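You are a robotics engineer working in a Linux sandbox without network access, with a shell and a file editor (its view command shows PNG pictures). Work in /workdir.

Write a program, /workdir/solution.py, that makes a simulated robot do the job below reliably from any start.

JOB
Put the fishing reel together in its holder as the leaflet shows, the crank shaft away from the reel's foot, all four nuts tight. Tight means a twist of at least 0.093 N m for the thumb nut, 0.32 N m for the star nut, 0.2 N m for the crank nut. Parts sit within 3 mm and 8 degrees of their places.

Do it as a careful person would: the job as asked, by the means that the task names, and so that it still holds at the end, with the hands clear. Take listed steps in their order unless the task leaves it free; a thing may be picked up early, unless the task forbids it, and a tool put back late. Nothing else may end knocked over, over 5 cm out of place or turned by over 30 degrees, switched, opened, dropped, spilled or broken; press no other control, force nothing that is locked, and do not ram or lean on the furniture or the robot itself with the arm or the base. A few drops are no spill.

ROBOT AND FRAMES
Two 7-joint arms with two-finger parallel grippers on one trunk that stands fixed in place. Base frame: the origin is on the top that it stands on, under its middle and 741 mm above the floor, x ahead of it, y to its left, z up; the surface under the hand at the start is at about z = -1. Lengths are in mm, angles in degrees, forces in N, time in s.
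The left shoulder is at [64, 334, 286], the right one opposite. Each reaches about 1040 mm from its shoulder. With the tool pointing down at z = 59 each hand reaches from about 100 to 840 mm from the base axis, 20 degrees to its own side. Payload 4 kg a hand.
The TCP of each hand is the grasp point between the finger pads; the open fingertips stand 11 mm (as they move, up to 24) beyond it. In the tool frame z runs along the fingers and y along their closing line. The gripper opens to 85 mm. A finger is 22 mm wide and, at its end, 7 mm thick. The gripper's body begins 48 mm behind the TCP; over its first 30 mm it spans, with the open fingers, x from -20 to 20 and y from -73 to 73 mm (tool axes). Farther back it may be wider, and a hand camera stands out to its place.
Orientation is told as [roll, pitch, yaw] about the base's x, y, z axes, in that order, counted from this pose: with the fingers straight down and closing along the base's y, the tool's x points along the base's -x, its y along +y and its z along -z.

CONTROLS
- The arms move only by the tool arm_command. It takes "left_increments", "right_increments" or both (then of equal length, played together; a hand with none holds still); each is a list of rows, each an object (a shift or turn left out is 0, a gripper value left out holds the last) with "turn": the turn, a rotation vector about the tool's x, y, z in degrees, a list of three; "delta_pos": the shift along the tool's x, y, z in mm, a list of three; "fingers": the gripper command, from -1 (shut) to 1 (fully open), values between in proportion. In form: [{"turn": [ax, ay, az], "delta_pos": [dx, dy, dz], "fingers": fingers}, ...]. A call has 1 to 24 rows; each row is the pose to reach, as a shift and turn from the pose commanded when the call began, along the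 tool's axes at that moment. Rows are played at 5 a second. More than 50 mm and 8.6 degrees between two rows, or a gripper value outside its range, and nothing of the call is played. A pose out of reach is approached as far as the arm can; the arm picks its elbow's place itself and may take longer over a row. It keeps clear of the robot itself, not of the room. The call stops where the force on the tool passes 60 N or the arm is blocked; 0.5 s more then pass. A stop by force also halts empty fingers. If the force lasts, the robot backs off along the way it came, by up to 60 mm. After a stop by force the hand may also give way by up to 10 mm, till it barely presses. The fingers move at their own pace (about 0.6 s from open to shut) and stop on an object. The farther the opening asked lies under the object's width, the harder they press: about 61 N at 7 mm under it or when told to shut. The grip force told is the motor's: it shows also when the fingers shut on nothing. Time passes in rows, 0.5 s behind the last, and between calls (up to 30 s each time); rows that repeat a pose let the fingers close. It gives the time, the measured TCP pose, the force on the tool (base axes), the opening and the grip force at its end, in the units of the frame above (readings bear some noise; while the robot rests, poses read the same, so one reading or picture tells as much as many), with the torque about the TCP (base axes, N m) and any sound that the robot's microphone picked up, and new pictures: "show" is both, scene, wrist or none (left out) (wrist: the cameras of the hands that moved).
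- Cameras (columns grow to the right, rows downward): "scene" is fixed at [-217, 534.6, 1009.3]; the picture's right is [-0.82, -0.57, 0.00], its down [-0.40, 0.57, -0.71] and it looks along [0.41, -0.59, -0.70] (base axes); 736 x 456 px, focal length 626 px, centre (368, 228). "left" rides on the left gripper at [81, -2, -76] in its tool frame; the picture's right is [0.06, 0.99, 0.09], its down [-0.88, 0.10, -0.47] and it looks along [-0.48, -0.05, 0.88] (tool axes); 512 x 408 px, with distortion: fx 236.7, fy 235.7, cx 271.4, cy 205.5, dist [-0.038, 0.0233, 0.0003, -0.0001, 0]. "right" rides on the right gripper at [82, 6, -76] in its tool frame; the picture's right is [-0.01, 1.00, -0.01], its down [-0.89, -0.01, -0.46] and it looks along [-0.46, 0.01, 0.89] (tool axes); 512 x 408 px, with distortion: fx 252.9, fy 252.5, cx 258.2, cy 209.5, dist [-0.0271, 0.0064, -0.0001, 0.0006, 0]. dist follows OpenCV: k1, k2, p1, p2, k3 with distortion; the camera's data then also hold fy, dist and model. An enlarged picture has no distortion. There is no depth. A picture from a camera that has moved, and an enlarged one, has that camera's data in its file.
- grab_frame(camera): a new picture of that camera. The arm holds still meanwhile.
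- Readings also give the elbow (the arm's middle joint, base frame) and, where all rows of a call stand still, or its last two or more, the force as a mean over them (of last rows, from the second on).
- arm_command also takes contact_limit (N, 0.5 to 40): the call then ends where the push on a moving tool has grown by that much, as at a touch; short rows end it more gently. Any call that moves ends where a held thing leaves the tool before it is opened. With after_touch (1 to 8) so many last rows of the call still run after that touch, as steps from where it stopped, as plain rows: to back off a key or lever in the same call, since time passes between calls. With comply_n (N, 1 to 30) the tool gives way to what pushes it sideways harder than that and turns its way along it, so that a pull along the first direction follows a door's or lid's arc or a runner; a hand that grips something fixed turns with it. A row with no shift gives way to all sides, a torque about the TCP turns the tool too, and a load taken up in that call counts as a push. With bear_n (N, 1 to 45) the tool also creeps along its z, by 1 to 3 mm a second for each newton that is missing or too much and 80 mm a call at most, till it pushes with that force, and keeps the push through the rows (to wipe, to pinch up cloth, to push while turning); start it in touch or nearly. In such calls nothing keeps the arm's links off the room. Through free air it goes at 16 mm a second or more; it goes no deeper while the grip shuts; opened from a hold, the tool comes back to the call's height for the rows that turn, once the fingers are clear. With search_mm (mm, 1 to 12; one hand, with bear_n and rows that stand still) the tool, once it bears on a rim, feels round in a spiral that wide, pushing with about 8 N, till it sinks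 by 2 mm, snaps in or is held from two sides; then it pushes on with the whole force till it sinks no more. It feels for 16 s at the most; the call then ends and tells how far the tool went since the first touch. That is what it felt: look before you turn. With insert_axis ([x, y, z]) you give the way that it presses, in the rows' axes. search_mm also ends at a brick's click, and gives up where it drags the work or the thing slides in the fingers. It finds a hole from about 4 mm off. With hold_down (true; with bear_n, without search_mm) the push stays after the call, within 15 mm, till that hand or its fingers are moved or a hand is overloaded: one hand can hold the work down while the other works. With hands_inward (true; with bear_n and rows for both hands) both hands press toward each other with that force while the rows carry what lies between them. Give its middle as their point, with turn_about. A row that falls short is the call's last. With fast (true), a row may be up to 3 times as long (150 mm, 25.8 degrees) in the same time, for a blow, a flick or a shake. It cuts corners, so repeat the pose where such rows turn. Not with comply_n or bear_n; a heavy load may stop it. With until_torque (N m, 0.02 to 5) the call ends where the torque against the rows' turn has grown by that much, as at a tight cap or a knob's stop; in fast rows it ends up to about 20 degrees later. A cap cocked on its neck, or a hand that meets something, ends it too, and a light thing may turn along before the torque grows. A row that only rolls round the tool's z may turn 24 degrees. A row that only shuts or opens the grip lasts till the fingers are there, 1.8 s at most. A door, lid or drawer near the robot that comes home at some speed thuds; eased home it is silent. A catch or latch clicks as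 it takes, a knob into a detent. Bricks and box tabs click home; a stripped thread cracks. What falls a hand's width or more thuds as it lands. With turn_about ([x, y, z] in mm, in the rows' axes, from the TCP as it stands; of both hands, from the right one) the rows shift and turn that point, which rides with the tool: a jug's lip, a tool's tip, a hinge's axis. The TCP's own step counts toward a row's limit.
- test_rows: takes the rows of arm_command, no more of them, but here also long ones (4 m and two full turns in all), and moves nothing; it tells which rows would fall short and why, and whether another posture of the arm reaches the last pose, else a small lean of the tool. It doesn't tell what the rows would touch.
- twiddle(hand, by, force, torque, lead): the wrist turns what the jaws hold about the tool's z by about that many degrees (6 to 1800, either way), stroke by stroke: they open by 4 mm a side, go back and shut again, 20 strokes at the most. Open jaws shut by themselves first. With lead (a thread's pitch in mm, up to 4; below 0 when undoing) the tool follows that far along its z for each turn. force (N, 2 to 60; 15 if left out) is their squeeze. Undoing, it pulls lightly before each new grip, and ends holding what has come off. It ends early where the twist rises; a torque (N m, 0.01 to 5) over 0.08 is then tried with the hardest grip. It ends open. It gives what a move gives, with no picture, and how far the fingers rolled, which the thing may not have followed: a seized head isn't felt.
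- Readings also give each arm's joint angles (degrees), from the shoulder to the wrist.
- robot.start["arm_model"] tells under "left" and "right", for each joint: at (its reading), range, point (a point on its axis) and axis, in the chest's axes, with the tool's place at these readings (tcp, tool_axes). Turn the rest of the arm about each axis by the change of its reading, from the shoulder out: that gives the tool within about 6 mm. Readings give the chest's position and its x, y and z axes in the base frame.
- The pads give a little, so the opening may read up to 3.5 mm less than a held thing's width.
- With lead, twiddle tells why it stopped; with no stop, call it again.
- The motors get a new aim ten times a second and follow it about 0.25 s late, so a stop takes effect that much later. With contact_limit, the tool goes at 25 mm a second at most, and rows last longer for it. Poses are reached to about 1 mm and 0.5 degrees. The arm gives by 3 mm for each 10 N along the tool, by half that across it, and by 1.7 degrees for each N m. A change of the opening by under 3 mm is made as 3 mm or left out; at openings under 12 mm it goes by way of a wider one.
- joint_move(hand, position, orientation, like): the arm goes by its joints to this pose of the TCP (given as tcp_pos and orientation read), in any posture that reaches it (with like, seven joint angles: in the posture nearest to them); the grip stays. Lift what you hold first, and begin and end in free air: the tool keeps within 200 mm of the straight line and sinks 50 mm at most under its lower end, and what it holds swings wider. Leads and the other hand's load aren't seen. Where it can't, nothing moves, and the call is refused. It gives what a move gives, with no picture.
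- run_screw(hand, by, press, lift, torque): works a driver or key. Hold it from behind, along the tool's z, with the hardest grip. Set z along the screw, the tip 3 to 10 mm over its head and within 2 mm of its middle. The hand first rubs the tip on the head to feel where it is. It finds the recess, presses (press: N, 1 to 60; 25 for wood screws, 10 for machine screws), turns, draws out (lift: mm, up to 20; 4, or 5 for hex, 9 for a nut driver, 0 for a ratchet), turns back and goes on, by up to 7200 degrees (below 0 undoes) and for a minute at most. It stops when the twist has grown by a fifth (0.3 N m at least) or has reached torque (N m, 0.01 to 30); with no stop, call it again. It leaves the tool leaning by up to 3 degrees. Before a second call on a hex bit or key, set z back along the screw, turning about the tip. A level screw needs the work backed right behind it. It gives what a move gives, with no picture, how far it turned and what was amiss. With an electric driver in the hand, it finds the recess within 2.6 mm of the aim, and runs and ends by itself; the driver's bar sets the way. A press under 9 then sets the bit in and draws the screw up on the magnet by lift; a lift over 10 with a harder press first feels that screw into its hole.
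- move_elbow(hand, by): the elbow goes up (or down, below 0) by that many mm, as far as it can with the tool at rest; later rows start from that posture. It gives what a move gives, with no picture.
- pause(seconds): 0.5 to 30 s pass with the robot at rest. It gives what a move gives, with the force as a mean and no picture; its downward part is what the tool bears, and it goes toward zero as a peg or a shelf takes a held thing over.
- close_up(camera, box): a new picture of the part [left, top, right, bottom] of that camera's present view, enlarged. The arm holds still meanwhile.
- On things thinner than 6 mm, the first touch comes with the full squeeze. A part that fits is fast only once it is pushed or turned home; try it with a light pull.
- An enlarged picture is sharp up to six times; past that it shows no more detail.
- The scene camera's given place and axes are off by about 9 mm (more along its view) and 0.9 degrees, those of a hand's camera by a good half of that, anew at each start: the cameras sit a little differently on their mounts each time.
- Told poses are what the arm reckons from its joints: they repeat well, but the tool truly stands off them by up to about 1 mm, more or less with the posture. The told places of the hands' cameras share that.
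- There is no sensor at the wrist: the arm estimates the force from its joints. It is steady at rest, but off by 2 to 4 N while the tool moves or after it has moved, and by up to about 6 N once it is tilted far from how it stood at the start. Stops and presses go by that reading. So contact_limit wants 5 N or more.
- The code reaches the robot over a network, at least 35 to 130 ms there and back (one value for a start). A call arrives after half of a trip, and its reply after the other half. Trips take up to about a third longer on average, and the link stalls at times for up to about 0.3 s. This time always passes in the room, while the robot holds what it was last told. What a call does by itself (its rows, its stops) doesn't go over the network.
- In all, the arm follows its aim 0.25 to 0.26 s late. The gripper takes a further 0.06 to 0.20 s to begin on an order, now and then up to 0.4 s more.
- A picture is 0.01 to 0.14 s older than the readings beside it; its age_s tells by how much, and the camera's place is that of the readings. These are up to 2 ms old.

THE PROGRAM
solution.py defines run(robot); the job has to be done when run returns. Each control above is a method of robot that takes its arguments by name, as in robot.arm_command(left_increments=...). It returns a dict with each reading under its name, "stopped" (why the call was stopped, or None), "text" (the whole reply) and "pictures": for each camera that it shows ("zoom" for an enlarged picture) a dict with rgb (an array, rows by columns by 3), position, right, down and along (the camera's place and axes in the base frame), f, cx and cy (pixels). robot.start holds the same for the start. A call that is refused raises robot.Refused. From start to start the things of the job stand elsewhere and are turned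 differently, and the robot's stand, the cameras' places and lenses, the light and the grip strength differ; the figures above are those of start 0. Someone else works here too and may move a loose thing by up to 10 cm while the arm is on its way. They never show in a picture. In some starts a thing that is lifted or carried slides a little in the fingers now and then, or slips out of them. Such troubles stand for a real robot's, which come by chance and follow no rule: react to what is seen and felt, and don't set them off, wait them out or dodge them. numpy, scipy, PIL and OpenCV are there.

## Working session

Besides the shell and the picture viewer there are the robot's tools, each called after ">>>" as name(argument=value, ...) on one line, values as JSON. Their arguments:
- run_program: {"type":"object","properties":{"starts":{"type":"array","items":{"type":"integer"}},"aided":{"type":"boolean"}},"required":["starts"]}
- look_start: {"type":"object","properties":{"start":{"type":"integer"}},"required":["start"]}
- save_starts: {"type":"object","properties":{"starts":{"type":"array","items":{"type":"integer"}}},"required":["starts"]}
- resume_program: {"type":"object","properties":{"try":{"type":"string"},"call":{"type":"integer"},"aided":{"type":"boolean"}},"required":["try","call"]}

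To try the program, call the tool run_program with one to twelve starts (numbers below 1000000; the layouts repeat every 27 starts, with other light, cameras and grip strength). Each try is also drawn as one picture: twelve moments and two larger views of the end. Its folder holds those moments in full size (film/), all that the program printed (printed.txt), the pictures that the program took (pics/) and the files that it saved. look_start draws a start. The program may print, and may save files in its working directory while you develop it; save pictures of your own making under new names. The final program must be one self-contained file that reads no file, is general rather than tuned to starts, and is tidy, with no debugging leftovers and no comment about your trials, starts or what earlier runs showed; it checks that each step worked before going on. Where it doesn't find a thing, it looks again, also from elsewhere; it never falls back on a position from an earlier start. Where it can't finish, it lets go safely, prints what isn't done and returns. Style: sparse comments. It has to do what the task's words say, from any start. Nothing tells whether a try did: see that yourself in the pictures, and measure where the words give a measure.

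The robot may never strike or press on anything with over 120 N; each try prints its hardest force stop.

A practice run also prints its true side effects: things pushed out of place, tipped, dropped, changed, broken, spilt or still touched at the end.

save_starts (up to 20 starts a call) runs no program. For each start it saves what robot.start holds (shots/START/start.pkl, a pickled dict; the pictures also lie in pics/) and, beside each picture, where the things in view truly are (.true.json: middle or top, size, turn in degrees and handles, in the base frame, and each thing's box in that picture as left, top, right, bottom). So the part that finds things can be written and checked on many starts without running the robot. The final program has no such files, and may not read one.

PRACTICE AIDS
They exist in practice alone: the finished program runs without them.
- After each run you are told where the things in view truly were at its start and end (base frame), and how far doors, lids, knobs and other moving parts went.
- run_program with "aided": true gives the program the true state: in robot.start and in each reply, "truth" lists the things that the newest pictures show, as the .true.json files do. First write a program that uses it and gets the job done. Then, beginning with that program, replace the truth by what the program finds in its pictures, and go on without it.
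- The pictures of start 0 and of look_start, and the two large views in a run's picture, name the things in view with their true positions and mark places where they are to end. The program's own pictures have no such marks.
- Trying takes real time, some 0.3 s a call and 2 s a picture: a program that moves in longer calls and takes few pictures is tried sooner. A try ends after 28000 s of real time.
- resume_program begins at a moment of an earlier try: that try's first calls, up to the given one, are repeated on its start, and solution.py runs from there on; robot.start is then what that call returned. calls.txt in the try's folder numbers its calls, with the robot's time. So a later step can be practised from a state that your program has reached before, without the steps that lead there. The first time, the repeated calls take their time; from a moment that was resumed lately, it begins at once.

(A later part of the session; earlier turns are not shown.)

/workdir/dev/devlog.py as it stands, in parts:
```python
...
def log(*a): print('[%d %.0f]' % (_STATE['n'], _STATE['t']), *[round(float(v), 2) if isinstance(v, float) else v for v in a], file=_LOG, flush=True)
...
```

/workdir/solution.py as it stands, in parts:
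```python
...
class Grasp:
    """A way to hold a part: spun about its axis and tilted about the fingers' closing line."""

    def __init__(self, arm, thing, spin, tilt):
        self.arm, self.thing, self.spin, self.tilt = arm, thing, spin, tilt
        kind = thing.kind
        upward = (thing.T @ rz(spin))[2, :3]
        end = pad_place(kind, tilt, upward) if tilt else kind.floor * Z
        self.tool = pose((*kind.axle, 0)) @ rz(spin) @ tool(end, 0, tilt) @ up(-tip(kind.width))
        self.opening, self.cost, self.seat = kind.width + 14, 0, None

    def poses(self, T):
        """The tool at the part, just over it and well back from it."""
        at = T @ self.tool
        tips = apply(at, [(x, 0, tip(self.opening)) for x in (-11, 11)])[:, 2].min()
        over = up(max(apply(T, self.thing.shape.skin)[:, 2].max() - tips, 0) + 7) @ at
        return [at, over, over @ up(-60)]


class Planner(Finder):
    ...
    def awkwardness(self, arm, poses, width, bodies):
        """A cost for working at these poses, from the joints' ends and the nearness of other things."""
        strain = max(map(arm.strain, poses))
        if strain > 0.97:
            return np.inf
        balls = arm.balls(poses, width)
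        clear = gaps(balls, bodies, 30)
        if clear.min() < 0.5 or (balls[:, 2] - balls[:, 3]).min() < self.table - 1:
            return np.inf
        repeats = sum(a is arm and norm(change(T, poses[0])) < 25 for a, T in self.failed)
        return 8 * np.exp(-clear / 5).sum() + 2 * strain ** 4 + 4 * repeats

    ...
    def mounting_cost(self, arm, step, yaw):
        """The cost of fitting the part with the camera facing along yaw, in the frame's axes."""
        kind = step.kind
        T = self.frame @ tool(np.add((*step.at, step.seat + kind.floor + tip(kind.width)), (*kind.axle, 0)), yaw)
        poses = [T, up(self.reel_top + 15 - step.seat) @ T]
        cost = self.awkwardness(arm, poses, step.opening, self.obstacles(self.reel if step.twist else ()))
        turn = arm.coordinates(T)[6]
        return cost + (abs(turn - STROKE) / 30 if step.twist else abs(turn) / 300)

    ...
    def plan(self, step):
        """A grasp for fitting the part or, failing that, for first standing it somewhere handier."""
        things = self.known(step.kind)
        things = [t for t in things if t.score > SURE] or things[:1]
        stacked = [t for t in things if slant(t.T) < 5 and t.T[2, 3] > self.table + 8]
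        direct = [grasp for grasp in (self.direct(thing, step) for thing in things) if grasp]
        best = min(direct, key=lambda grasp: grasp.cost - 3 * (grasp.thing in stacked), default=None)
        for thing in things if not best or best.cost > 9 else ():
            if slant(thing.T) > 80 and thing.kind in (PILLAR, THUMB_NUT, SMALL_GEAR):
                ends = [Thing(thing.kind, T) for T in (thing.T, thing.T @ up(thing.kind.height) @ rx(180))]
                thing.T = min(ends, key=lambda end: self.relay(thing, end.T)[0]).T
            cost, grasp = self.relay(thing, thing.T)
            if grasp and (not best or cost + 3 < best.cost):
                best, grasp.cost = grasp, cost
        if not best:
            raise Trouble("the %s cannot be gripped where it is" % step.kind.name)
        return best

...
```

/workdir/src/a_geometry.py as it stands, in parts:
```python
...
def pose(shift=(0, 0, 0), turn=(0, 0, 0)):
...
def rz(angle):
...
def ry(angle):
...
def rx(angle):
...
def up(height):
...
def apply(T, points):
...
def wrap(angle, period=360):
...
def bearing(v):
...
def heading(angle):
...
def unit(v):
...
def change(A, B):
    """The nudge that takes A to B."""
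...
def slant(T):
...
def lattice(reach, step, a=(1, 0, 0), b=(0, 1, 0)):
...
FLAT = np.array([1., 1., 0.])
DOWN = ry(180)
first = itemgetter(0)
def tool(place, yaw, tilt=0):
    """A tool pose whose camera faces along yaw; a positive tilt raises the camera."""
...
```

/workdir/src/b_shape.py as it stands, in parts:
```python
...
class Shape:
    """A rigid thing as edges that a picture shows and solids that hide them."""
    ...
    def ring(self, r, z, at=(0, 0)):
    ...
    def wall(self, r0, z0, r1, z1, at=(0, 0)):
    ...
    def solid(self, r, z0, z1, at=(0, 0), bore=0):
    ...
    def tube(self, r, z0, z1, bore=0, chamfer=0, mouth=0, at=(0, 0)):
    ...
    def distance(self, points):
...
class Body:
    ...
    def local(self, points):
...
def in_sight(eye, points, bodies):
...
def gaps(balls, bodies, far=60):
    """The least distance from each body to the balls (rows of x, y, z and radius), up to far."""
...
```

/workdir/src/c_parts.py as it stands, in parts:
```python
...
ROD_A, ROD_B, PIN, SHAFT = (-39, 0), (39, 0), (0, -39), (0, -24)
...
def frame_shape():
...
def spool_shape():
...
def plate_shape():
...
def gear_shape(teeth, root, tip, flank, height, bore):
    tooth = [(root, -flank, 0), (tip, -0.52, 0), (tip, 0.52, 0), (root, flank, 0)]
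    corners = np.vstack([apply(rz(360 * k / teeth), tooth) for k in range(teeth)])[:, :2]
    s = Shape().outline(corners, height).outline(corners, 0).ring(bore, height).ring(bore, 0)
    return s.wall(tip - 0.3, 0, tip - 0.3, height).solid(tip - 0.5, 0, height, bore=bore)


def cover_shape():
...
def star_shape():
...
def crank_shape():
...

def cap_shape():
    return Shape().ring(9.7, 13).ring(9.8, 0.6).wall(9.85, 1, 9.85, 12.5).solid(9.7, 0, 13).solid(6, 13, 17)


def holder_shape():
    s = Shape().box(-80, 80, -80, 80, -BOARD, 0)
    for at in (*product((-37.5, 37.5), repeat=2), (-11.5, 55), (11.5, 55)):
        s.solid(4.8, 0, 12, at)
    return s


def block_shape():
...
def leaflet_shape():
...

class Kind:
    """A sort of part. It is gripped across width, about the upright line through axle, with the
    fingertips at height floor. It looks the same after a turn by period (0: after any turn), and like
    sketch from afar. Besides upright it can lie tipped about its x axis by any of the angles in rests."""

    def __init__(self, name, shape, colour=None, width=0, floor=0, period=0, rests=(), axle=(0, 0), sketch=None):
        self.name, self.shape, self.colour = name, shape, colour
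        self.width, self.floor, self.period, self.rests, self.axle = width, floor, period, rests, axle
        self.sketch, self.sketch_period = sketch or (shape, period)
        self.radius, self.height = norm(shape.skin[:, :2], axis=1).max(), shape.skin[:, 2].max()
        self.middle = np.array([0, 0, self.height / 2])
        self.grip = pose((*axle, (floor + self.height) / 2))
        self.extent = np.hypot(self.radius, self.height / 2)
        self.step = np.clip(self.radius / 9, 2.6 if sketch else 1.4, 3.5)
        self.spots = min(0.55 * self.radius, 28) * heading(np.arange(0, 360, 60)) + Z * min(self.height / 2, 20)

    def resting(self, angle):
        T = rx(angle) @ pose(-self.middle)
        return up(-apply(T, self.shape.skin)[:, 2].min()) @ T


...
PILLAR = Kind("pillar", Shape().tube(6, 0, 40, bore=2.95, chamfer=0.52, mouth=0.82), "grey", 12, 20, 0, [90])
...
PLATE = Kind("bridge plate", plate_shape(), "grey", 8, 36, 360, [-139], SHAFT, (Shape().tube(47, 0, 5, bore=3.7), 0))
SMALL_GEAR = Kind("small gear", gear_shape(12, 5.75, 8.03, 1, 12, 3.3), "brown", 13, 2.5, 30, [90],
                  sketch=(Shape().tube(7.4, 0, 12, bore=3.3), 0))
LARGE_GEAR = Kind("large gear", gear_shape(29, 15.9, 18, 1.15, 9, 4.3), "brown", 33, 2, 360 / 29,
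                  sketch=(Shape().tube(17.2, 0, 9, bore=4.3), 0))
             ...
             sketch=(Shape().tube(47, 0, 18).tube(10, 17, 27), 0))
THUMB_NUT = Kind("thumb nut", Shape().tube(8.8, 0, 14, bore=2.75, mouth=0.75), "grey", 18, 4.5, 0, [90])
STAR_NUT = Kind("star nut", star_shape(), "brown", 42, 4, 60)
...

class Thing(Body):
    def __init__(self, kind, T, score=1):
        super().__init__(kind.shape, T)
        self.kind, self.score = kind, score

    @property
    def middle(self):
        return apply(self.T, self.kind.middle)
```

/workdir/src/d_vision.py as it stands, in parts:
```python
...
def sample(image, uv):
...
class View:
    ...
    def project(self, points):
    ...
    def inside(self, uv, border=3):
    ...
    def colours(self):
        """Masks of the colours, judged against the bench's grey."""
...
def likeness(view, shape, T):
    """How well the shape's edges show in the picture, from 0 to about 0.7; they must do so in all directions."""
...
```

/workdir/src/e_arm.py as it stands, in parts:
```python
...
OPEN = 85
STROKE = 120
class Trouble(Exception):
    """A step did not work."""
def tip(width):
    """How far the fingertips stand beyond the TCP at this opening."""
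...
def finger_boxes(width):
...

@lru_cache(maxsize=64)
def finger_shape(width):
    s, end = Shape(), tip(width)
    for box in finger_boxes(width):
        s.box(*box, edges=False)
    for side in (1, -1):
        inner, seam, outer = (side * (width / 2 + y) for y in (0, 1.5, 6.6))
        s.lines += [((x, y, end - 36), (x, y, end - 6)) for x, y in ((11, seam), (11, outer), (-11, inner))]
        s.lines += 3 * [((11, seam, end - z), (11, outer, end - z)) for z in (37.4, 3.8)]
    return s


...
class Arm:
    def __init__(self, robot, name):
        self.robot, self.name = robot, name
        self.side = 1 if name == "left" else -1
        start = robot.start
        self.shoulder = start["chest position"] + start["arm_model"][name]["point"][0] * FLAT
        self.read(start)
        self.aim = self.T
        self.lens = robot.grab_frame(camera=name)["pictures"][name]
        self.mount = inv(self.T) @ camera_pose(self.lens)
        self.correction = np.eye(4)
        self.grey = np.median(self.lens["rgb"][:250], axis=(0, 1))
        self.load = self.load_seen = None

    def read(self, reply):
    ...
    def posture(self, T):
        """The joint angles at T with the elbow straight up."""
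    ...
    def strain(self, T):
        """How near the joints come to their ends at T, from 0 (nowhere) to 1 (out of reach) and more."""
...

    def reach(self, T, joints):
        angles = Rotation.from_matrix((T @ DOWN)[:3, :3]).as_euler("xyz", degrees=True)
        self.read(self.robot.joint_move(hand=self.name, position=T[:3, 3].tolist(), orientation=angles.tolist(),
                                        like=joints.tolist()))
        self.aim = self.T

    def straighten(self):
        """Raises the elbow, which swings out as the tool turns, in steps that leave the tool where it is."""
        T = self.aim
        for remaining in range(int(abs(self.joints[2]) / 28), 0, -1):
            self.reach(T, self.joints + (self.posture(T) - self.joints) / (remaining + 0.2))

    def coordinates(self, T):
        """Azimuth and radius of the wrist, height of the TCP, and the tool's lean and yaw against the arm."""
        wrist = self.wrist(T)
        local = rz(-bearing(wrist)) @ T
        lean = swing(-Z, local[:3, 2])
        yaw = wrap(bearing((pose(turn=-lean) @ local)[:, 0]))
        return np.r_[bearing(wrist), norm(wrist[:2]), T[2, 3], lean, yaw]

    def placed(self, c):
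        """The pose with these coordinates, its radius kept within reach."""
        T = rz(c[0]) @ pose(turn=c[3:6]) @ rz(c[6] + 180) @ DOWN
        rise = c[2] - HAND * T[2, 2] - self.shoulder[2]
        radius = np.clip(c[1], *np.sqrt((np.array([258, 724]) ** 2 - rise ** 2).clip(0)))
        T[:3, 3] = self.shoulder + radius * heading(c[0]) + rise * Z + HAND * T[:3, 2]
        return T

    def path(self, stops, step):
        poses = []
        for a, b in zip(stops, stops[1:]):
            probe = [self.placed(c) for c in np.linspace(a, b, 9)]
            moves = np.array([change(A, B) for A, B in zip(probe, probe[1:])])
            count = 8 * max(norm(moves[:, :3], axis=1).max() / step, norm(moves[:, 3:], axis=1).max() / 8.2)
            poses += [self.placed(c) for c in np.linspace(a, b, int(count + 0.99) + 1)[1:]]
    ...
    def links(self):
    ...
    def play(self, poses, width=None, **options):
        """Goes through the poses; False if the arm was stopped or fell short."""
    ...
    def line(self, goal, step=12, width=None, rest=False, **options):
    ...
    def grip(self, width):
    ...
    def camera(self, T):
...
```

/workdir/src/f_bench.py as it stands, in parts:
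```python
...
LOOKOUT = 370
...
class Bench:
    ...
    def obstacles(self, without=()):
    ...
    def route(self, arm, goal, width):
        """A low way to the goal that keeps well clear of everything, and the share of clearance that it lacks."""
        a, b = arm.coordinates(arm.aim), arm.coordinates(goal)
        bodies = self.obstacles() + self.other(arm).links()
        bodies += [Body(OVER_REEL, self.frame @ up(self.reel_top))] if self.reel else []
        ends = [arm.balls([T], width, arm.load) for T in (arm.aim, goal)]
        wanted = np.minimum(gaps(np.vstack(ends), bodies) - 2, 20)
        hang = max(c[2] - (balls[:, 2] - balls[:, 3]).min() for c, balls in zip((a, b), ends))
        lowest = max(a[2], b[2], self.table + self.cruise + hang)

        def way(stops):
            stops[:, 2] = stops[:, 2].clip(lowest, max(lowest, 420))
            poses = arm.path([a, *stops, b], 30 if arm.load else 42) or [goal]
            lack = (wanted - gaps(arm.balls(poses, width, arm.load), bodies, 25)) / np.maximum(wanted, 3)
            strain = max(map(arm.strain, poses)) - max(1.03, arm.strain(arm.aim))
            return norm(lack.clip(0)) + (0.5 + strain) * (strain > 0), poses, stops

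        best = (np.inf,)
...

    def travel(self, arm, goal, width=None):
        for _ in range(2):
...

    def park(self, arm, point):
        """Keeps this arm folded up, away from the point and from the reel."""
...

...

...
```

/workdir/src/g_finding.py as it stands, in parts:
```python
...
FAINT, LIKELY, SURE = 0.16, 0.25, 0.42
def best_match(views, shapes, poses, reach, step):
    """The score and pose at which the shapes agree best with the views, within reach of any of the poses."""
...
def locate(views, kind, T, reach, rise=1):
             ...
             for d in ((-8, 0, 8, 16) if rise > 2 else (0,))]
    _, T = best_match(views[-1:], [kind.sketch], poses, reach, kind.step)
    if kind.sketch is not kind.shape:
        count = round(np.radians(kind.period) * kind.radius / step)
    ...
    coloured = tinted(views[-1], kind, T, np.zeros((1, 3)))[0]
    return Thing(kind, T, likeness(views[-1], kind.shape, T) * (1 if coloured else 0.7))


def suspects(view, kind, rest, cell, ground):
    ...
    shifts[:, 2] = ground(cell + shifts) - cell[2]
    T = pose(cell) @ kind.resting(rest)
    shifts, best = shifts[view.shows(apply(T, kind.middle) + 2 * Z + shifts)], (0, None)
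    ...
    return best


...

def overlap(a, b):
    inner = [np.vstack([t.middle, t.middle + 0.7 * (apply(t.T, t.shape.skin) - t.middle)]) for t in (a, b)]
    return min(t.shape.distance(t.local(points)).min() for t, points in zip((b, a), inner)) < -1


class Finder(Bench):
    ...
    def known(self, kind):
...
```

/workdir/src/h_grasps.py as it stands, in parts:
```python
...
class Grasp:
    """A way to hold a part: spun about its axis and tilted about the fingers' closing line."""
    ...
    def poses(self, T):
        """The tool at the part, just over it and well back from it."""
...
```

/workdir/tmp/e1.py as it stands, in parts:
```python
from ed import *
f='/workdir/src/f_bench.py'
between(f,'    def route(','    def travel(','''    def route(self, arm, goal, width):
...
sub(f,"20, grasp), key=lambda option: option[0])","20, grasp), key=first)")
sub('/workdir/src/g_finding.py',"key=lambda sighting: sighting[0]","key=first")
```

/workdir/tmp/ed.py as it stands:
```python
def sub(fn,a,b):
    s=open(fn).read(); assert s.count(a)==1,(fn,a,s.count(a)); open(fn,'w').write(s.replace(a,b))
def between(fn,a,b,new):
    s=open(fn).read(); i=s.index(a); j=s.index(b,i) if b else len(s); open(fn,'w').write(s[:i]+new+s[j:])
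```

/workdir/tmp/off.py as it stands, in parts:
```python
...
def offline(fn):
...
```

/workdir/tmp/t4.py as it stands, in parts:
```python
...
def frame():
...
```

```bash
cd /workdir/tmp; python3 - <<'E'
from ed import *
f='/workdir/src/c_parts.py'
between(f,'def cap_shape','def holder_shape','''def thumb_nut_shape():
    s = Shape().ring(8.56, 14).ring(3.65, 14).ring(2.75, 13.2).ring(9, 0.7).ring(3.65, 0).wall(9, 1, 9, 13)
    return s.solid(8.45, 0, 14, bore=3.6).solid(8.9, 0.8, 13.2, bore=2.75)


def cap_shape():
    s = Shape().ring(9.45, 12.6).ring(9.5, 0.6).ring(8.4, 14.6).wall(9.9, 1, 9.9, 12.5)
    return s.solid(9.4, 0, 12.6).solid(8.3, 12, 14.6).solid(4, 14, 17)


''')
sub(f,"Shape().tube(8.8, 0, 14, bore=2.75, mouth=0.75)","thumb_nut_shape()")
sub(f,"gear_shape(12, 5.75, 8.03, 1, 12, 3.3)","gear_shape(12, 5.85, 8.05, 1.08, 12, 3.32)")
sub(f,"gear_shape(29, 15.9, 18, 1.15, 9, 4.3)","gear_shape(29, 16, 18.02, 1.2, 9, 4.27)")
E
cat > t1.py <<'E'
from off import *
import glob
b=offline(sorted(glob.glob('/workdir/runs/020_start4/state_*.pkl'))[-1])
t=b.known(PILLAR)[0]; print(t.T,t.score,b.table,b.frame[:3,3])
bodies=b.obstacles([t])
for T in (t.T,t.T@up(40)@rx(180)):
    t.T=T
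    for arm,spin,tilt in product(b.arms,range(0,360,15),(45,-45,60,-60)):
        g=Grasp(arm,t,spin,tilt); P=g.poses(T)
        if 180-slant(P[0])<62 and abs(P[0][2,1])<.1:
            balls=arm.balls(P,19); c=gaps(balls,bodies,30)
            print(arm.name,spin,tilt,'strain',np.array([arm.strain(p) for p in P]),'q7 %.0f'%arm.posture(P[0])[6],'low %.1f'%((balls[:,2]-balls[:,3]).min()-b.table),[(getattr(getattr(x,'kind',0),'name','?'),round(float(d),1)) for x,d in zip(bodies,c) if d<5])
E
python3 t1.py
```

```text
[[   0.06   -0.      1.    400.31]
 [   1.      0.     -0.06 -198.92]
 [   0.      1.      0.     -3.02]
 [   0.      0.      0.      1.  ]] 0.5815131300926563 -8.464124515137659 [ 312.78 -214.64    7.69]
left 90 45 strain [1.35 1.35 1.48] q7 -46 low 1.3 [('spool', -22.3), ('leaflet', -38.1), ('?', 4.3)]
left 90 60 strain [1.13 1.13 1.24] q7 -46 low 1.6 [('spool', -18.1)]
left 270 -45 strain [1.35 1.35 1.48] q7 134 low 1.3 [('spool', -22.3), ('leaflet', -38.1), ('?', 4.3)]
left 270 -60 strain [1.13 1.13 1.24] q7 134 low 1.6 [('spool', -18.1)]
right 90 45 strain [0.53 0.56 0.79] q7 -10 low 1.3 [('spool', -22.3), ('leaflet', -38.1), ('?', 4.3)]
right 90 60 strain [0.24 0.24 0.38] q7 -11 low 1.6 [('spool', -18.1)]
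right 270 -45 strain [1.03 1.03 1.02] q7 170 low 1.3 [('spool', -22.3), ('leaflet', -38.1), ('?', 4.3)]
right 270 -60 strain [1.02 1.02 1.02] q7 169 low 1.6 [('spool', -18.1)]
left 90 -45 strain [0.81 0.8  0.78] q7 -134 low 1.3 [('holder', -4.2), ('reel frame', -14.5), ('pillar', -13.6)]
left 90 -60 strain [0.63 0.62 0.61] q7 -105 low 1.6 [('holder', -3.2), ('reel frame', -12.2), ('pillar', -0.9)]
left 270 45 strain [0.73 0.72 0.66] q7 46 low 1.3 [('holder', -16.8), ('reel frame', -19.8), ('pillar', -13.6)]
left 270 60 strain [0.51 0.49 0.48] q7 75 low 1.6 [('holder', -3.2), ('reel frame', -12.2)]
right 90 -45 strain [1.42 1.41 1.36] q7 150 low 1.3 [('holder', -4.2), ('reel frame', -14.5), ('pillar', -13.6)]
right 90 -60 strain [1.47 1.44 1.25] q7 170 low 1.6 [('holder', -3.2), ('reel frame', -12.2), ('pillar', -0.9)]
right 270 45 strain [1.42 1.41 1.36] q7 -30 low 1.3 [('holder', -11.0), ('reel frame', -28.9), ('pillar', -13.6)]
right 270 60 strain [1.47 1.44 1.25] q7 -10 low 1.6 [('holder', -3.2), ('reel frame', -12.2)]
```

View /workdir/runs/020_start4/film.png

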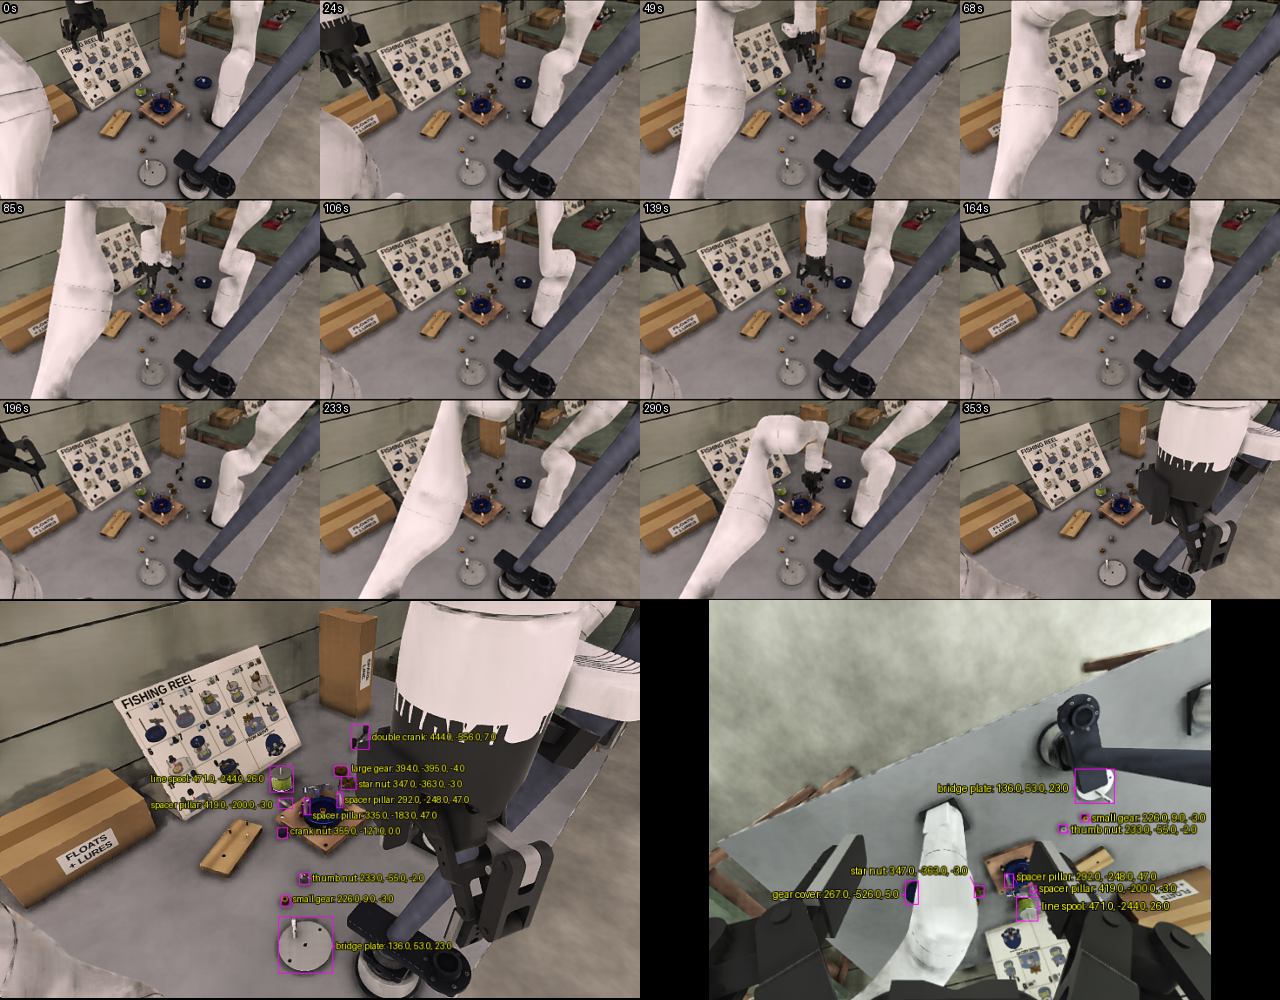

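```bash
cd /workdir; cp -r src old/src_020; cat > src/h_grasps.py <<'E'
from g_finding import *  #DEV


# ---------------------------------------------------------------- choosing a grasp

LEANS = (0, 12, -12, 25, -25, 45, -45, 56, -56)


@lru_cache(maxsize=2048)
def pad_place(kind, hold, spin, tilt, upward, later):
    """Where the fingertips' end goes, so that the pads hold as much of the part as they can and stay off
    the bench, now and when the part is tipped by later. The axes are the part's, turned by spin."""
    ends = lattice(24, 0.8, b=Z) + hold.middle[2, 3] * Z
    across, sideways, along = ry(tilt)[:3, :3].T
    axis = np.linspace(hold.z0, hold.z1, 24)[:, None] * Z - ends[:, None]
    worth = np.sqrt(np.minimum(11 - abs(axis @ across), 15 - abs(axis @ along - 15)).clip(0)).sum(1)
    ends, worth = ends[worth > 0], worth[worth > 0]
    own = pose((*hold.axle, 0)) @ rz(spin)
    skin = apply(inv(own), kind.shape.skin)
    for vertical, wanted, weight in ((np.array(upward), 1.6, 1e3), (ry(later)[2, :3], 1.6, 0.17)):
        lowest = ends @ vertical - 11 * abs(across @ vertical) - (hold.width / 2 + 12) * abs(vertical[1])
        worth *= (1 - weight * ((skin @ vertical).min() + wanted - lowest).clip(0)).clip(0)
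    for x, side, z in product((-11, 0, 11), (-1, 1), (0, 12)):
        rim = ends + x * across + side * (hold.width / 2 + 3) * sideways + z * along
        worth *= kind.shape.distance(apply(own, rim)) > 1.8
    return ends[worth.argmax()] if worth.max() > 1 else None


class Grasp:
    """A way to hold a part: spun about its axis and tilted about the fingers' closing line.
    It serves to fit the part on seat or, without a seat, to put it down tipped by later."""

    def __init__(self, arm, thing, hold, spin, tilt=0, later=0):
        self.arm, self.thing, self.hold, self.spin, self.tilt, self.later = arm, thing, hold, spin, tilt, later
        self.opening, self.cost, self.seat = hold.width + 14, 0, None
        upward = (thing.T @ rz(spin))[2, :3]
        plain = not tilt and hold is thing.kind.holds[0] and upward[2] > 0.999
        end = hold.z0 * Z if plain else pad_place(thing.kind, hold, round(spin) % (thing.kind.period or 1),
                                                  round(tilt), tuple(upward.round(2)), round(later))
        self.possible = end is not None
        if self.possible:
            self.tool = pose((*hold.axle, 0)) @ rz(spin) @ tool(end, 0, tilt) @ up(-tip(hold.width))

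    def poses(self, T):
        """The tool at the part, just clear of it and well back from it."""
        at = T @ self.tool
        nearest = apply(inv(self.tool), self.thing.shape.skin)[:, 2].min()
        over = at @ up(max(nearest - tip(self.opening) - 7, -40))
        return [at, over, over @ up(-60)]

    def laid(self):
        """The part as it is put down, with its middle over the origin."""
        return self.thing.kind.resting(ry(self.later) @ rz(-self.spin))


class Planner(Finder):
    def __init__(self, robot, wanted):
        super().__init__(robot, wanted)
        self.failed = []

    def awkwardness(self, arm, poses, width, bodies):
        """A cost for working at these poses, from the joints' ends and the nearness of other things."""
        strain = max(map(arm.strain, poses))
        if strain > 0.97:
            return np.inf
        balls = arm.balls(poses, width)
        clear = gaps(balls, bodies, 30)
        if clear.min() < 0.5 or (balls[:, 2] - 1.2 * balls[:, 3]).min() < self.table - 1.5:
            return np.inf
        repeats = sum(a is arm and norm(change(T, poses[0])) < 25 for a, T in self.failed)
        return 8 * np.exp(-clear / 5).sum() + 2 * strain ** 4 + 4 * repeats

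    def rate(self, grasp):
        if not grasp.possible:
            return np.inf
        arm, thing, narrow = grasp.arm, grasp.thing, grasp.hold.width + 7
        poses, bodies = grasp.poses(thing.T), self.obstacles([thing])
        cost = self.awkwardness(arm, poses, grasp.opening, bodies)
        if cost > 3:
            cost, grasp.opening = min((cost, grasp.opening), (1 + self.awkwardness(arm, poses, narrow, bodies), narrow))
        if cost == np.inf or gaps(arm.balls(poses[:2], narrow), [thing])[0] < 0:
            return np.inf
        hidden = not in_sight(arm.camera(poses[1])[:3, 3], thing.middle[None], bodies)[0]
        parked = arm.T[2, 3] > LOOKOUT + 20
        return cost + (180 - slant(poses[0])) / 20 + 2 * hidden + 0.4 * parked + abs(arm.coordinates(poses[0])[6]) / 300

    def ranked(self, grasps):
        for grasp in grasps:
            grasp.cost += self.rate(grasp)
        return sorted((grasp for grasp in grasps if grasp.cost < np.inf), key=lambda grasp: grasp.cost)

    def working_pose(self, step, yaw, height):
        hold = step.kind.holds[0]
        return self.frame @ tool(np.add((*step.at, height + hold.z0 + tip(hold.width)), (*hold.axle, 0)), yaw)

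    def mounting_cost(self, arm, step, yaw):
        """The cost of fitting the part with the camera facing along yaw, in the frame's axes."""
        poses = [self.working_pose(step, yaw, height) for height in (step.seat, self.reel_top + 15)]
        cost = self.awkwardness(arm, poses, step.opening, self.obstacles(self.reel if step.twist else ()))
        top = apply(self.frame, [(*step.at, step.seat + step.kind.height)])
        eye = arm.camera(poses[0])[:3, 3]
        hidden = not in_sight(eye, top + 12 * unit(eye - top), self.bodies())[0]
        turn = arm.coordinates(poses[0])[6]
        return cost + 1.5 * hidden + (abs(turn - STROKE) / 30 if step.twist else abs(turn) / 300)

    def direct(self, thing, step):
        """Grasps that also serve for fitting the part, each with the seat that suits it."""
        hold, period = thing.kind.holds[0], (not step.twist and thing.kind.period) or 15
        costs = {(arm, k): self.mounting_cost(arm, step, 15 * k) for arm in self.arms for k in range(24)}
        grasps = [Grasp(arm, thing, hold, spin) for arm, spin in product(self.arms, hold.spins)]
        for grasp in grasps:
            cost, yaw = min((costs[grasp.arm, round((yaw + grasp.spin) / 15) % 24], yaw)
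                            for yaw in step.yaw + np.arange(0, 359, period))
            grasp.cost, grasp.seat = cost - min(20, *costs.values()), pose((*step.at, step.seat)) @ rz(yaw)
        return self.ranked(grasps) if slant(thing.T) < 40 else []

    def righting(self, thing):
        """Grasps by which the part can be put down again, the cheaper the nearer to upright that leaves it."""
        kind, grasps, tipped = thing.kind, [], slant(thing.T)
        for hold in kind.holds:
            level = bearing(thing.T[2]) + np.array([0, 180])
            spins = level if 4 < tipped < 176 and len(hold.spins) > 6 else hold.spins
            for spin, lean in product(spins, LEANS):
                upward = (thing.T @ rz(spin))[2, :3]
                now = bearing([upward[2], -upward[0]])
                stages = [(sign * angle, 4 * rank) for rank, angle in enumerate(kind.stages) for sign in {1, -1 if rank else 1}
                          if angle < tipped - 15 or not rank]
                for later, cost in stages + [(now, 12)] * int(tipped > 40):
                    tilt = wrap(lean - now)
                    if abs(upward[1]) < 0.4 and abs(wrap(later + tilt)) < 60:
                        for arm in self.arms:
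                            grasps.append(Grasp(arm, thing, hold, spin, tilt, later))
                            grasps[-1].cost = cost + abs(wrap(later + tilt)) / 20 + 2 * (hold is not kind.holds[0])
        return grasps

    def open_spots(self, radius, without):
        """Bare places on the bench near the reel, with a cost for each, the handiest first."""
        centre = self.frame[:3, 3] * FLAT + self.table * Z
        spots = centre + lattice(300, 20)
        room = np.min([body.shape.distance(body.local(spots + 8 * Z)) for body in self.obstacles(without)], axis=0) - radius
        able = [arm for arm in self.arms if arm.strain(arm.placed([*arm.coordinates(tool(centre, 0))[:2], 110, 0, 0, 0, 0])) < 0.85]
        reach = np.min([abs(norm((spots - arm.shoulder)[:, :2], axis=1) - 460) for arm in able or self.arms], axis=0)
        cost = norm(spots - centre, axis=1) / 100 + (reach / 170) ** 4 + 6 * np.exp(-room / 25)
        patches = spots[:, None] + lattice(radius + 15, (radius + 15) / 4)
        bare = np.zeros(len(spots), bool)
        for view in self.overviews:
            uv = view.project(patches)
            bare |= (view.inside(uv) & sample(view.colours["grey"].view(np.uint8), uv)).mean(1) > 0.97
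        cost += 5 * ~bare
        usable = (room > 25) & (norm(spots, axis=1) > 170) & (abs(self.leaflet.local(spots)[:, 1] + 350) < 180)
        return sorted(zip(cost[usable], spots[usable]), key=first)[:240:4]

    def resting_place(self, grasp, held, spots):
        """The cost and pose of the best place to put down a part that the hand holds like this."""
        kind, best, bodies = grasp.thing.kind, (np.inf, None), self.obstacles([grasp.thing])
        again = abs(grasp.later) > 80
        for (cost, spot), yaw in product(spots[::3] if again else spots, range(0, 360, 30)):
            if cost + 1 + 6 * again < best[0]:
                place = pose(spot) @ rz(yaw) @ grasp.laid()
                poses = [up(height) @ place @ inv(held) for height in (5, 45, 100)]
                cost += self.awkwardness(grasp.arm, poses, grasp.hold.width + 20, bodies)
                if again and cost + 5 < best[0]:
                    following = self.ranked([g for g in self.righting(Thing(kind, place)) if g.cost < 12])
                    cost += following[0].cost if following else 20
                elif again:
                    continue
                best = min(best, (cost, place), key=first)
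        return best

    def relay(self, thing):
        """The best grasp for moving the part to a handier place or pose."""
        kind, best, tried = thing.kind, None, set()
        ends = [thing.T] + [thing.T @ kind.reversal] * int(kind.reversible and slant(thing.T) > 60)
        spots = self.open_spots(kind.extent if slant(thing.T) > 40 else kind.radius, [thing])
        self.loose.remove(thing)
        for grasp in self.ranked([grasp for T in ends for grasp in self.righting(Thing(kind, T))]):
            sort = grasp.arm, grasp.hold, round(grasp.tilt / 6), round(grasp.later / 6)
            if sort not in tried and (not best or grasp.cost + 2 < best.cost):
                tried.add(sort)
                grasp.cost += self.resting_place(grasp, inv(grasp.tool), spots)[0]
                best = grasp if grasp.cost < (best.cost if best else np.inf) else best
        self.loose.append(thing)
        if best:
            thing.T, best.thing = best.thing.T, thing
        return [best] if best else []

    def plan(self, step):
        """A grasp for fitting the part or, failing that, for first moving it or a neighbour that is in the way."""
        def price(grasp):
            stacked = slant(grasp.thing.T) < 5 and grasp.thing.T[2, 3] > self.table + 8
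            return grasp.cost - 3 * stacked + 3 * (grasp.seat is None)

        things = self.known(step.kind)
        things = [t for t in things if t.score > SURE] or things[:1]
        grasps = [grasp for thing in things for grasp in self.direct(thing, step)]
        if min(map(price, grasps), default=np.inf) > 9:
            grasps += [grasp for thing in things for grasp in self.relay(thing)]
        for other in sorted(self.loose, key=lambda t: norm(t.middle - things[0].middle) - t.kind.extent):
            if not grasps and other.kind.holds and other not in things and norm(other.middle - things[0].middle) < 130:
                grasps = self.relay(other)
        if not grasps:
            raise Trouble("the %s cannot be gripped where it is" % step.kind.name)
        return min(grasps, key=price)
E
cat > tmp/e2.py <<'E'
from ed import *
f='/workdir/src/c_parts.py'
sub(f,".solid(tip - 0.5, 0, height, bore=bore)",".solid(tip - 1.5, 0, height, bore=bore)")
between(f,'class Kind:','class Thing(','''class Hold:
    """A stretch of a part, from z0 to z1 along the upright line through axle, that the pads can pinch."""

    def __init__(self, width, z0, z1, axle=(0, 0), spin_step=15):
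        self.width, self.z0, self.z1, self.axle = width, z0, z1, axle
        self.middle, self.spins = pose((*axle, (z0 + z1) / 2)), range(0, 360, spin_step)


class Kind:
    """A sort of part, fitted by the first of its holds. It looks the same after a turn by period (0: after
    any turn), and like sketch from afar. It can come to lie tipped about its x axis by any of the angles
    in rests, and is righted by putting it down at ever smaller angles out of stages."""

    def __init__(self, name, shape, colour=None, holds=(), period=0, rests=(), stages=(), reversible=False, sketch=None):
        self.name, self.shape, self.colour, self.holds = name, shape, colour, holds
        self.period, self.rests, self.stages, self.reversible = period, rests, (0, *stages), reversible
        self.sketch, self.sketch_period = sketch or (shape, period)
        self.radius, self.height = norm(shape.skin[:, :2], axis=1).max(), shape.skin[:, 2].max()
        self.middle, self.reversal = np.array([0, 0, self.height / 2]), up(self.height) @ rx(180)
        self.extent = np.hypot(self.radius, self.height / 2)
        self.step = np.clip(self.radius / 9, 2.6 if sketch else 1.4, 3.5)
        self.spots = min(0.55 * self.radius, 28) * heading(np.arange(0, 360, 60)) + Z * min(self.height / 2, 20)

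    def resting(self, turn):
        """The part turned like this and standing on the origin."""
        T = turn @ pose(-self.middle)
        return up(-apply(T, self.shape.skin)[:, 2].min()) @ T

    def aligned(self, T, like):
        """The pose nearest to like in which the part looks as it does at T."""
        if self.reversible and T[:3, 2] @ like[:3, 2] < 0:
            T = T @ self.reversal
        turn = bearing((inv(T) @ like)[:, 0])
        return T @ rz(turn - wrap(turn, self.period) if self.period else turn)


FRAME = Kind("reel frame", frame_shape(), period=360)
HOLDER = Kind("holder", holder_shape())
LEAFLET = Kind("leaflet", leaflet_shape())
BLOCK = Kind("block", block_shape(), "brown", period=360, sketch=(Shape().box(-74.5, 74.5, -34.5, 34.5, 0, 14), 180))
PILLAR = Kind("pillar", Shape().tube(6, 0, 40, bore=2.95, chamfer=0.52, mouth=0.82), "grey", [Hold(12, 20, 40)],
              rests=[90], reversible=True)
SPOOL = Kind("spool", spool_shape(), "grey", [Hold(6, 54, 70), Hold(56, 9, 30)], rests=[22, 90, 141], stages=[22, 90])
PLATE = Kind("bridge plate", plate_shape(), "grey", [Hold(8, 36, 63, SHAFT), Hold(8, 20, 40, SHAFT)], 360,
             rests=[-139], stages=[42], sketch=(Shape().tube(47, 0, 5, bore=3.7), 0))
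SMALL_GEAR = Kind("small gear", gear_shape(12, 5.85, 8.05, 1.08, 12, 3.32), "brown", [Hold(13, 2.5, 12)], 30,
                  rests=[90], reversible=True, sketch=(Shape().tube(7.4, 0, 12, bore=3.3), 0))
LARGE_GEAR = Kind("large gear", gear_shape(29, 16, 18.02, 1.2, 9, 4.27), "brown", [Hold(33, 2, 9)], 360 / 29,
                  stages=[45], reversible=True, sketch=(Shape().tube(17.2, 0, 9, bore=4.3), 0))
COLLAR = Kind("drag collar", Shape().tube(13, 0, 3, chamfer=0.55).tube(7.5, 2, 19, bore=4.5, chamfer=1), "black",
              [Hold(15, 6, 19), Hold(26, 0, 3)], rests=[109, 180], stages=[30, 109])
COVER = Kind("gear cover", cover_shape(), "blue", [Hold(20, 19.5, 27)], 360,
             rests=[166, 180], sketch=(Shape().tube(47, 0, 18).tube(10, 17, 27), 0))
THUMB_NUT = Kind("thumb nut", thumb_nut_shape(), "grey", [Hold(18, 4.5, 14)], rests=[90], reversible=True)
STAR_NUT = Kind("star nut", star_shape(), "brown", [Hold(42, 4, 10.5, spin_step=60)], 60, rests=[180], stages=[70])
CRANK = Kind("crank", crank_shape(), "black", [Hold(18, 1.8, 8, spin_step=180), Hold(17, 15, 28, (43, 0)),
                                               Hold(17, 15, 28, (-43, 0))], 180, rests=[100])
CRANK_NUT = Kind("crank nut", cap_shape(), "black", [Hold(20, 3, 13)], rests=[90, 180], stages=[90])
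CRANK.spots = np.array([(-43., 0, 24), (43, 0, 24)])
PLATE.spots[:, 2], SPOOL.spots[:, 2], PILLAR.spots[::2, 2] = 5, 50, 37


''')
f='/workdir/src/g_finding.py'
sub(f,"kind.resting(rest)","kind.resting(rx(rest))")
sub(f,"""    _, T = best_match(views[-1:], [kind.sketch], poses, reach, kind.step)
""","""    expected, (_, T) = T, best_match(views[-1:], [kind.sketch], poses, reach, kind.step)
""")
sub(f,"return Thing(kind, T, likeness(views[-1]","return Thing(kind, kind.aligned(T, expected), likeness(views[-1]")
sub(f,"""def overlap(a, b):
""","""def overlap(a, b):
    if {a.kind, b.kind} == {BLOCK, SPOOL}:
        return False
""")
f='/workdir/src/e_arm.py'
between(f,"    s, end = Shape(), tip(width)\n","@lru_cache(maxsize=64)\ndef hand_balls",'''    s = Shape()
    for box in finger_boxes(width):
        s.box(*box, edges=False)
    return s


''')
sub(f,"self.load = self.load_seen = None","self.load = self.load_seen = self.grasp = None")
between(f,"    def reach(","    def coordinates(",'''    def reach(self, T, joints):
        """Goes to T by the joints; False if the robot will not."""
        angles = Rotation.from_matrix((T @ DOWN)[:3, :3]).as_euler("xyz", degrees=True)
        before = self.joints, _STATE['t']  #LOG
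        try:
            self.read(self.robot.joint_move(hand=self.name, position=T[:3, 3].tolist(), orientation=angles.tolist(),
                                            like=joints.tolist()))
        except self.robot.Refused:
            log('      REFUSED', self.name, self.joints, joints, T[:3, 3])  #LOG
            return False
        log('      hop', self.name, abs(self.joints - before[0]).max(), _STATE['t'] - before[1], abs(self.joints - joints).max(), norm(change(T, self.T)))  #LOG
        self.aim = self.T
        return True

    def straighten(self):
        """Raises the elbow, which swings out as the tool turns, in steps that leave the tool where it is."""
        T = self.aim
        for remaining in range(int(abs(self.joints[2]) / 28), 0, -1):
            if not self.reach(T, self.joints + (self.posture(T) - self.joints) / (remaining + 0.2)) or self.stopped:
                return

    def hop(self, poses):
        """As many of the poses as lie on one straight move of the joints."""
        joints = (np.array([self.posture(T) for T in poses]) - self.posture(self.aim)) * [1, 1, 1, 1, 1, 0.7, 0.25]
        for count in range(2, len(poses) + 1):
            direction = unit(joints[count - 1])
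            if norm(joints[:count] - np.outer(joints[:count] @ direction, direction), axis=1).max() > 0.8:
                return poses[:count - 1]
        return poses

    def holds(self):
        return bool(self.load) and self.width > self.grasp.hold.width - 4.5

''')
f='/workdir/src/f_bench.py'
sub(f,"ends = [arm.balls([T], width, arm.load) for T in (arm.aim, goal)]","ends = [arm.balls([arm.aim], arm.width, arm.load), arm.balls([goal], width, arm.load)]")
sub(f,"""            lack = (wanted - gaps(arm.balls(poses, width, arm.load), bodies, 25)) / np.maximum(wanted, 3)
""","""            balls = np.vstack([arm.balls(poses[:2], arm.width, arm.load), arm.balls(poses[1:] or poses, width, arm.load)])
            lack = (wanted - gaps(balls, bodies, 25)) / np.maximum(wanted, 3)
""")
between(f,"    def travel(","    def park(",'''    def follow(self, arm, poses, width):
        """Goes along a way. Its ends and stretches near the robot itself are played as rows,
        the rest as moves of the joints, which keep the elbow up."""
        if norm(change(arm.aim, poses[0])[:3]) > 48:
            arm.line(poses[0], 30)
        if len(poses) > 6:
            robot = self.trunk + self.other(arm).links()
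            if not arm.play(poses[:2]):
                return False
            arm.straighten()
            poses = poses[2:]
            while len(poses) > 2 and not arm.stopped:
                hop = arm.hop(poses[:-2])
                poses = poses[len(hop):]
                free = gaps(arm.balls([arm.aim] + hop, OPEN, arm.load), robot).min() > 20
                if not (free and arm.reach(hop[-1], arm.posture(hop[-1])) or arm.play(hop)):
                    return False
            if arm.stopped:
                return False
        return arm.play(poses, width)

    def travel(self, arm, goal, width=None):
        for _ in range(3):
            if width is not None and width < arm.width - 5:
                arm.grip(width)
            lack, poses = self.route(arm, goal, arm.width if width is None else width)
            if lack > .15: log('  tight route', arm.name, lack, arm.coordinates(arm.aim), arm.coordinates(goal))  #LOG
            if lack > 0.75:
                raise Trouble("no free way for the %s arm" % arm.name)
            if self.follow(arm, poses, width) and arm.line(goal, width=width, rest=True):
                return
            if arm.stopped:
                break
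        raise Trouble("the %s arm was held up on its way" % arm.name)

''')
E
cd tmp; python3 e2.py
```

```text
(no output)
```

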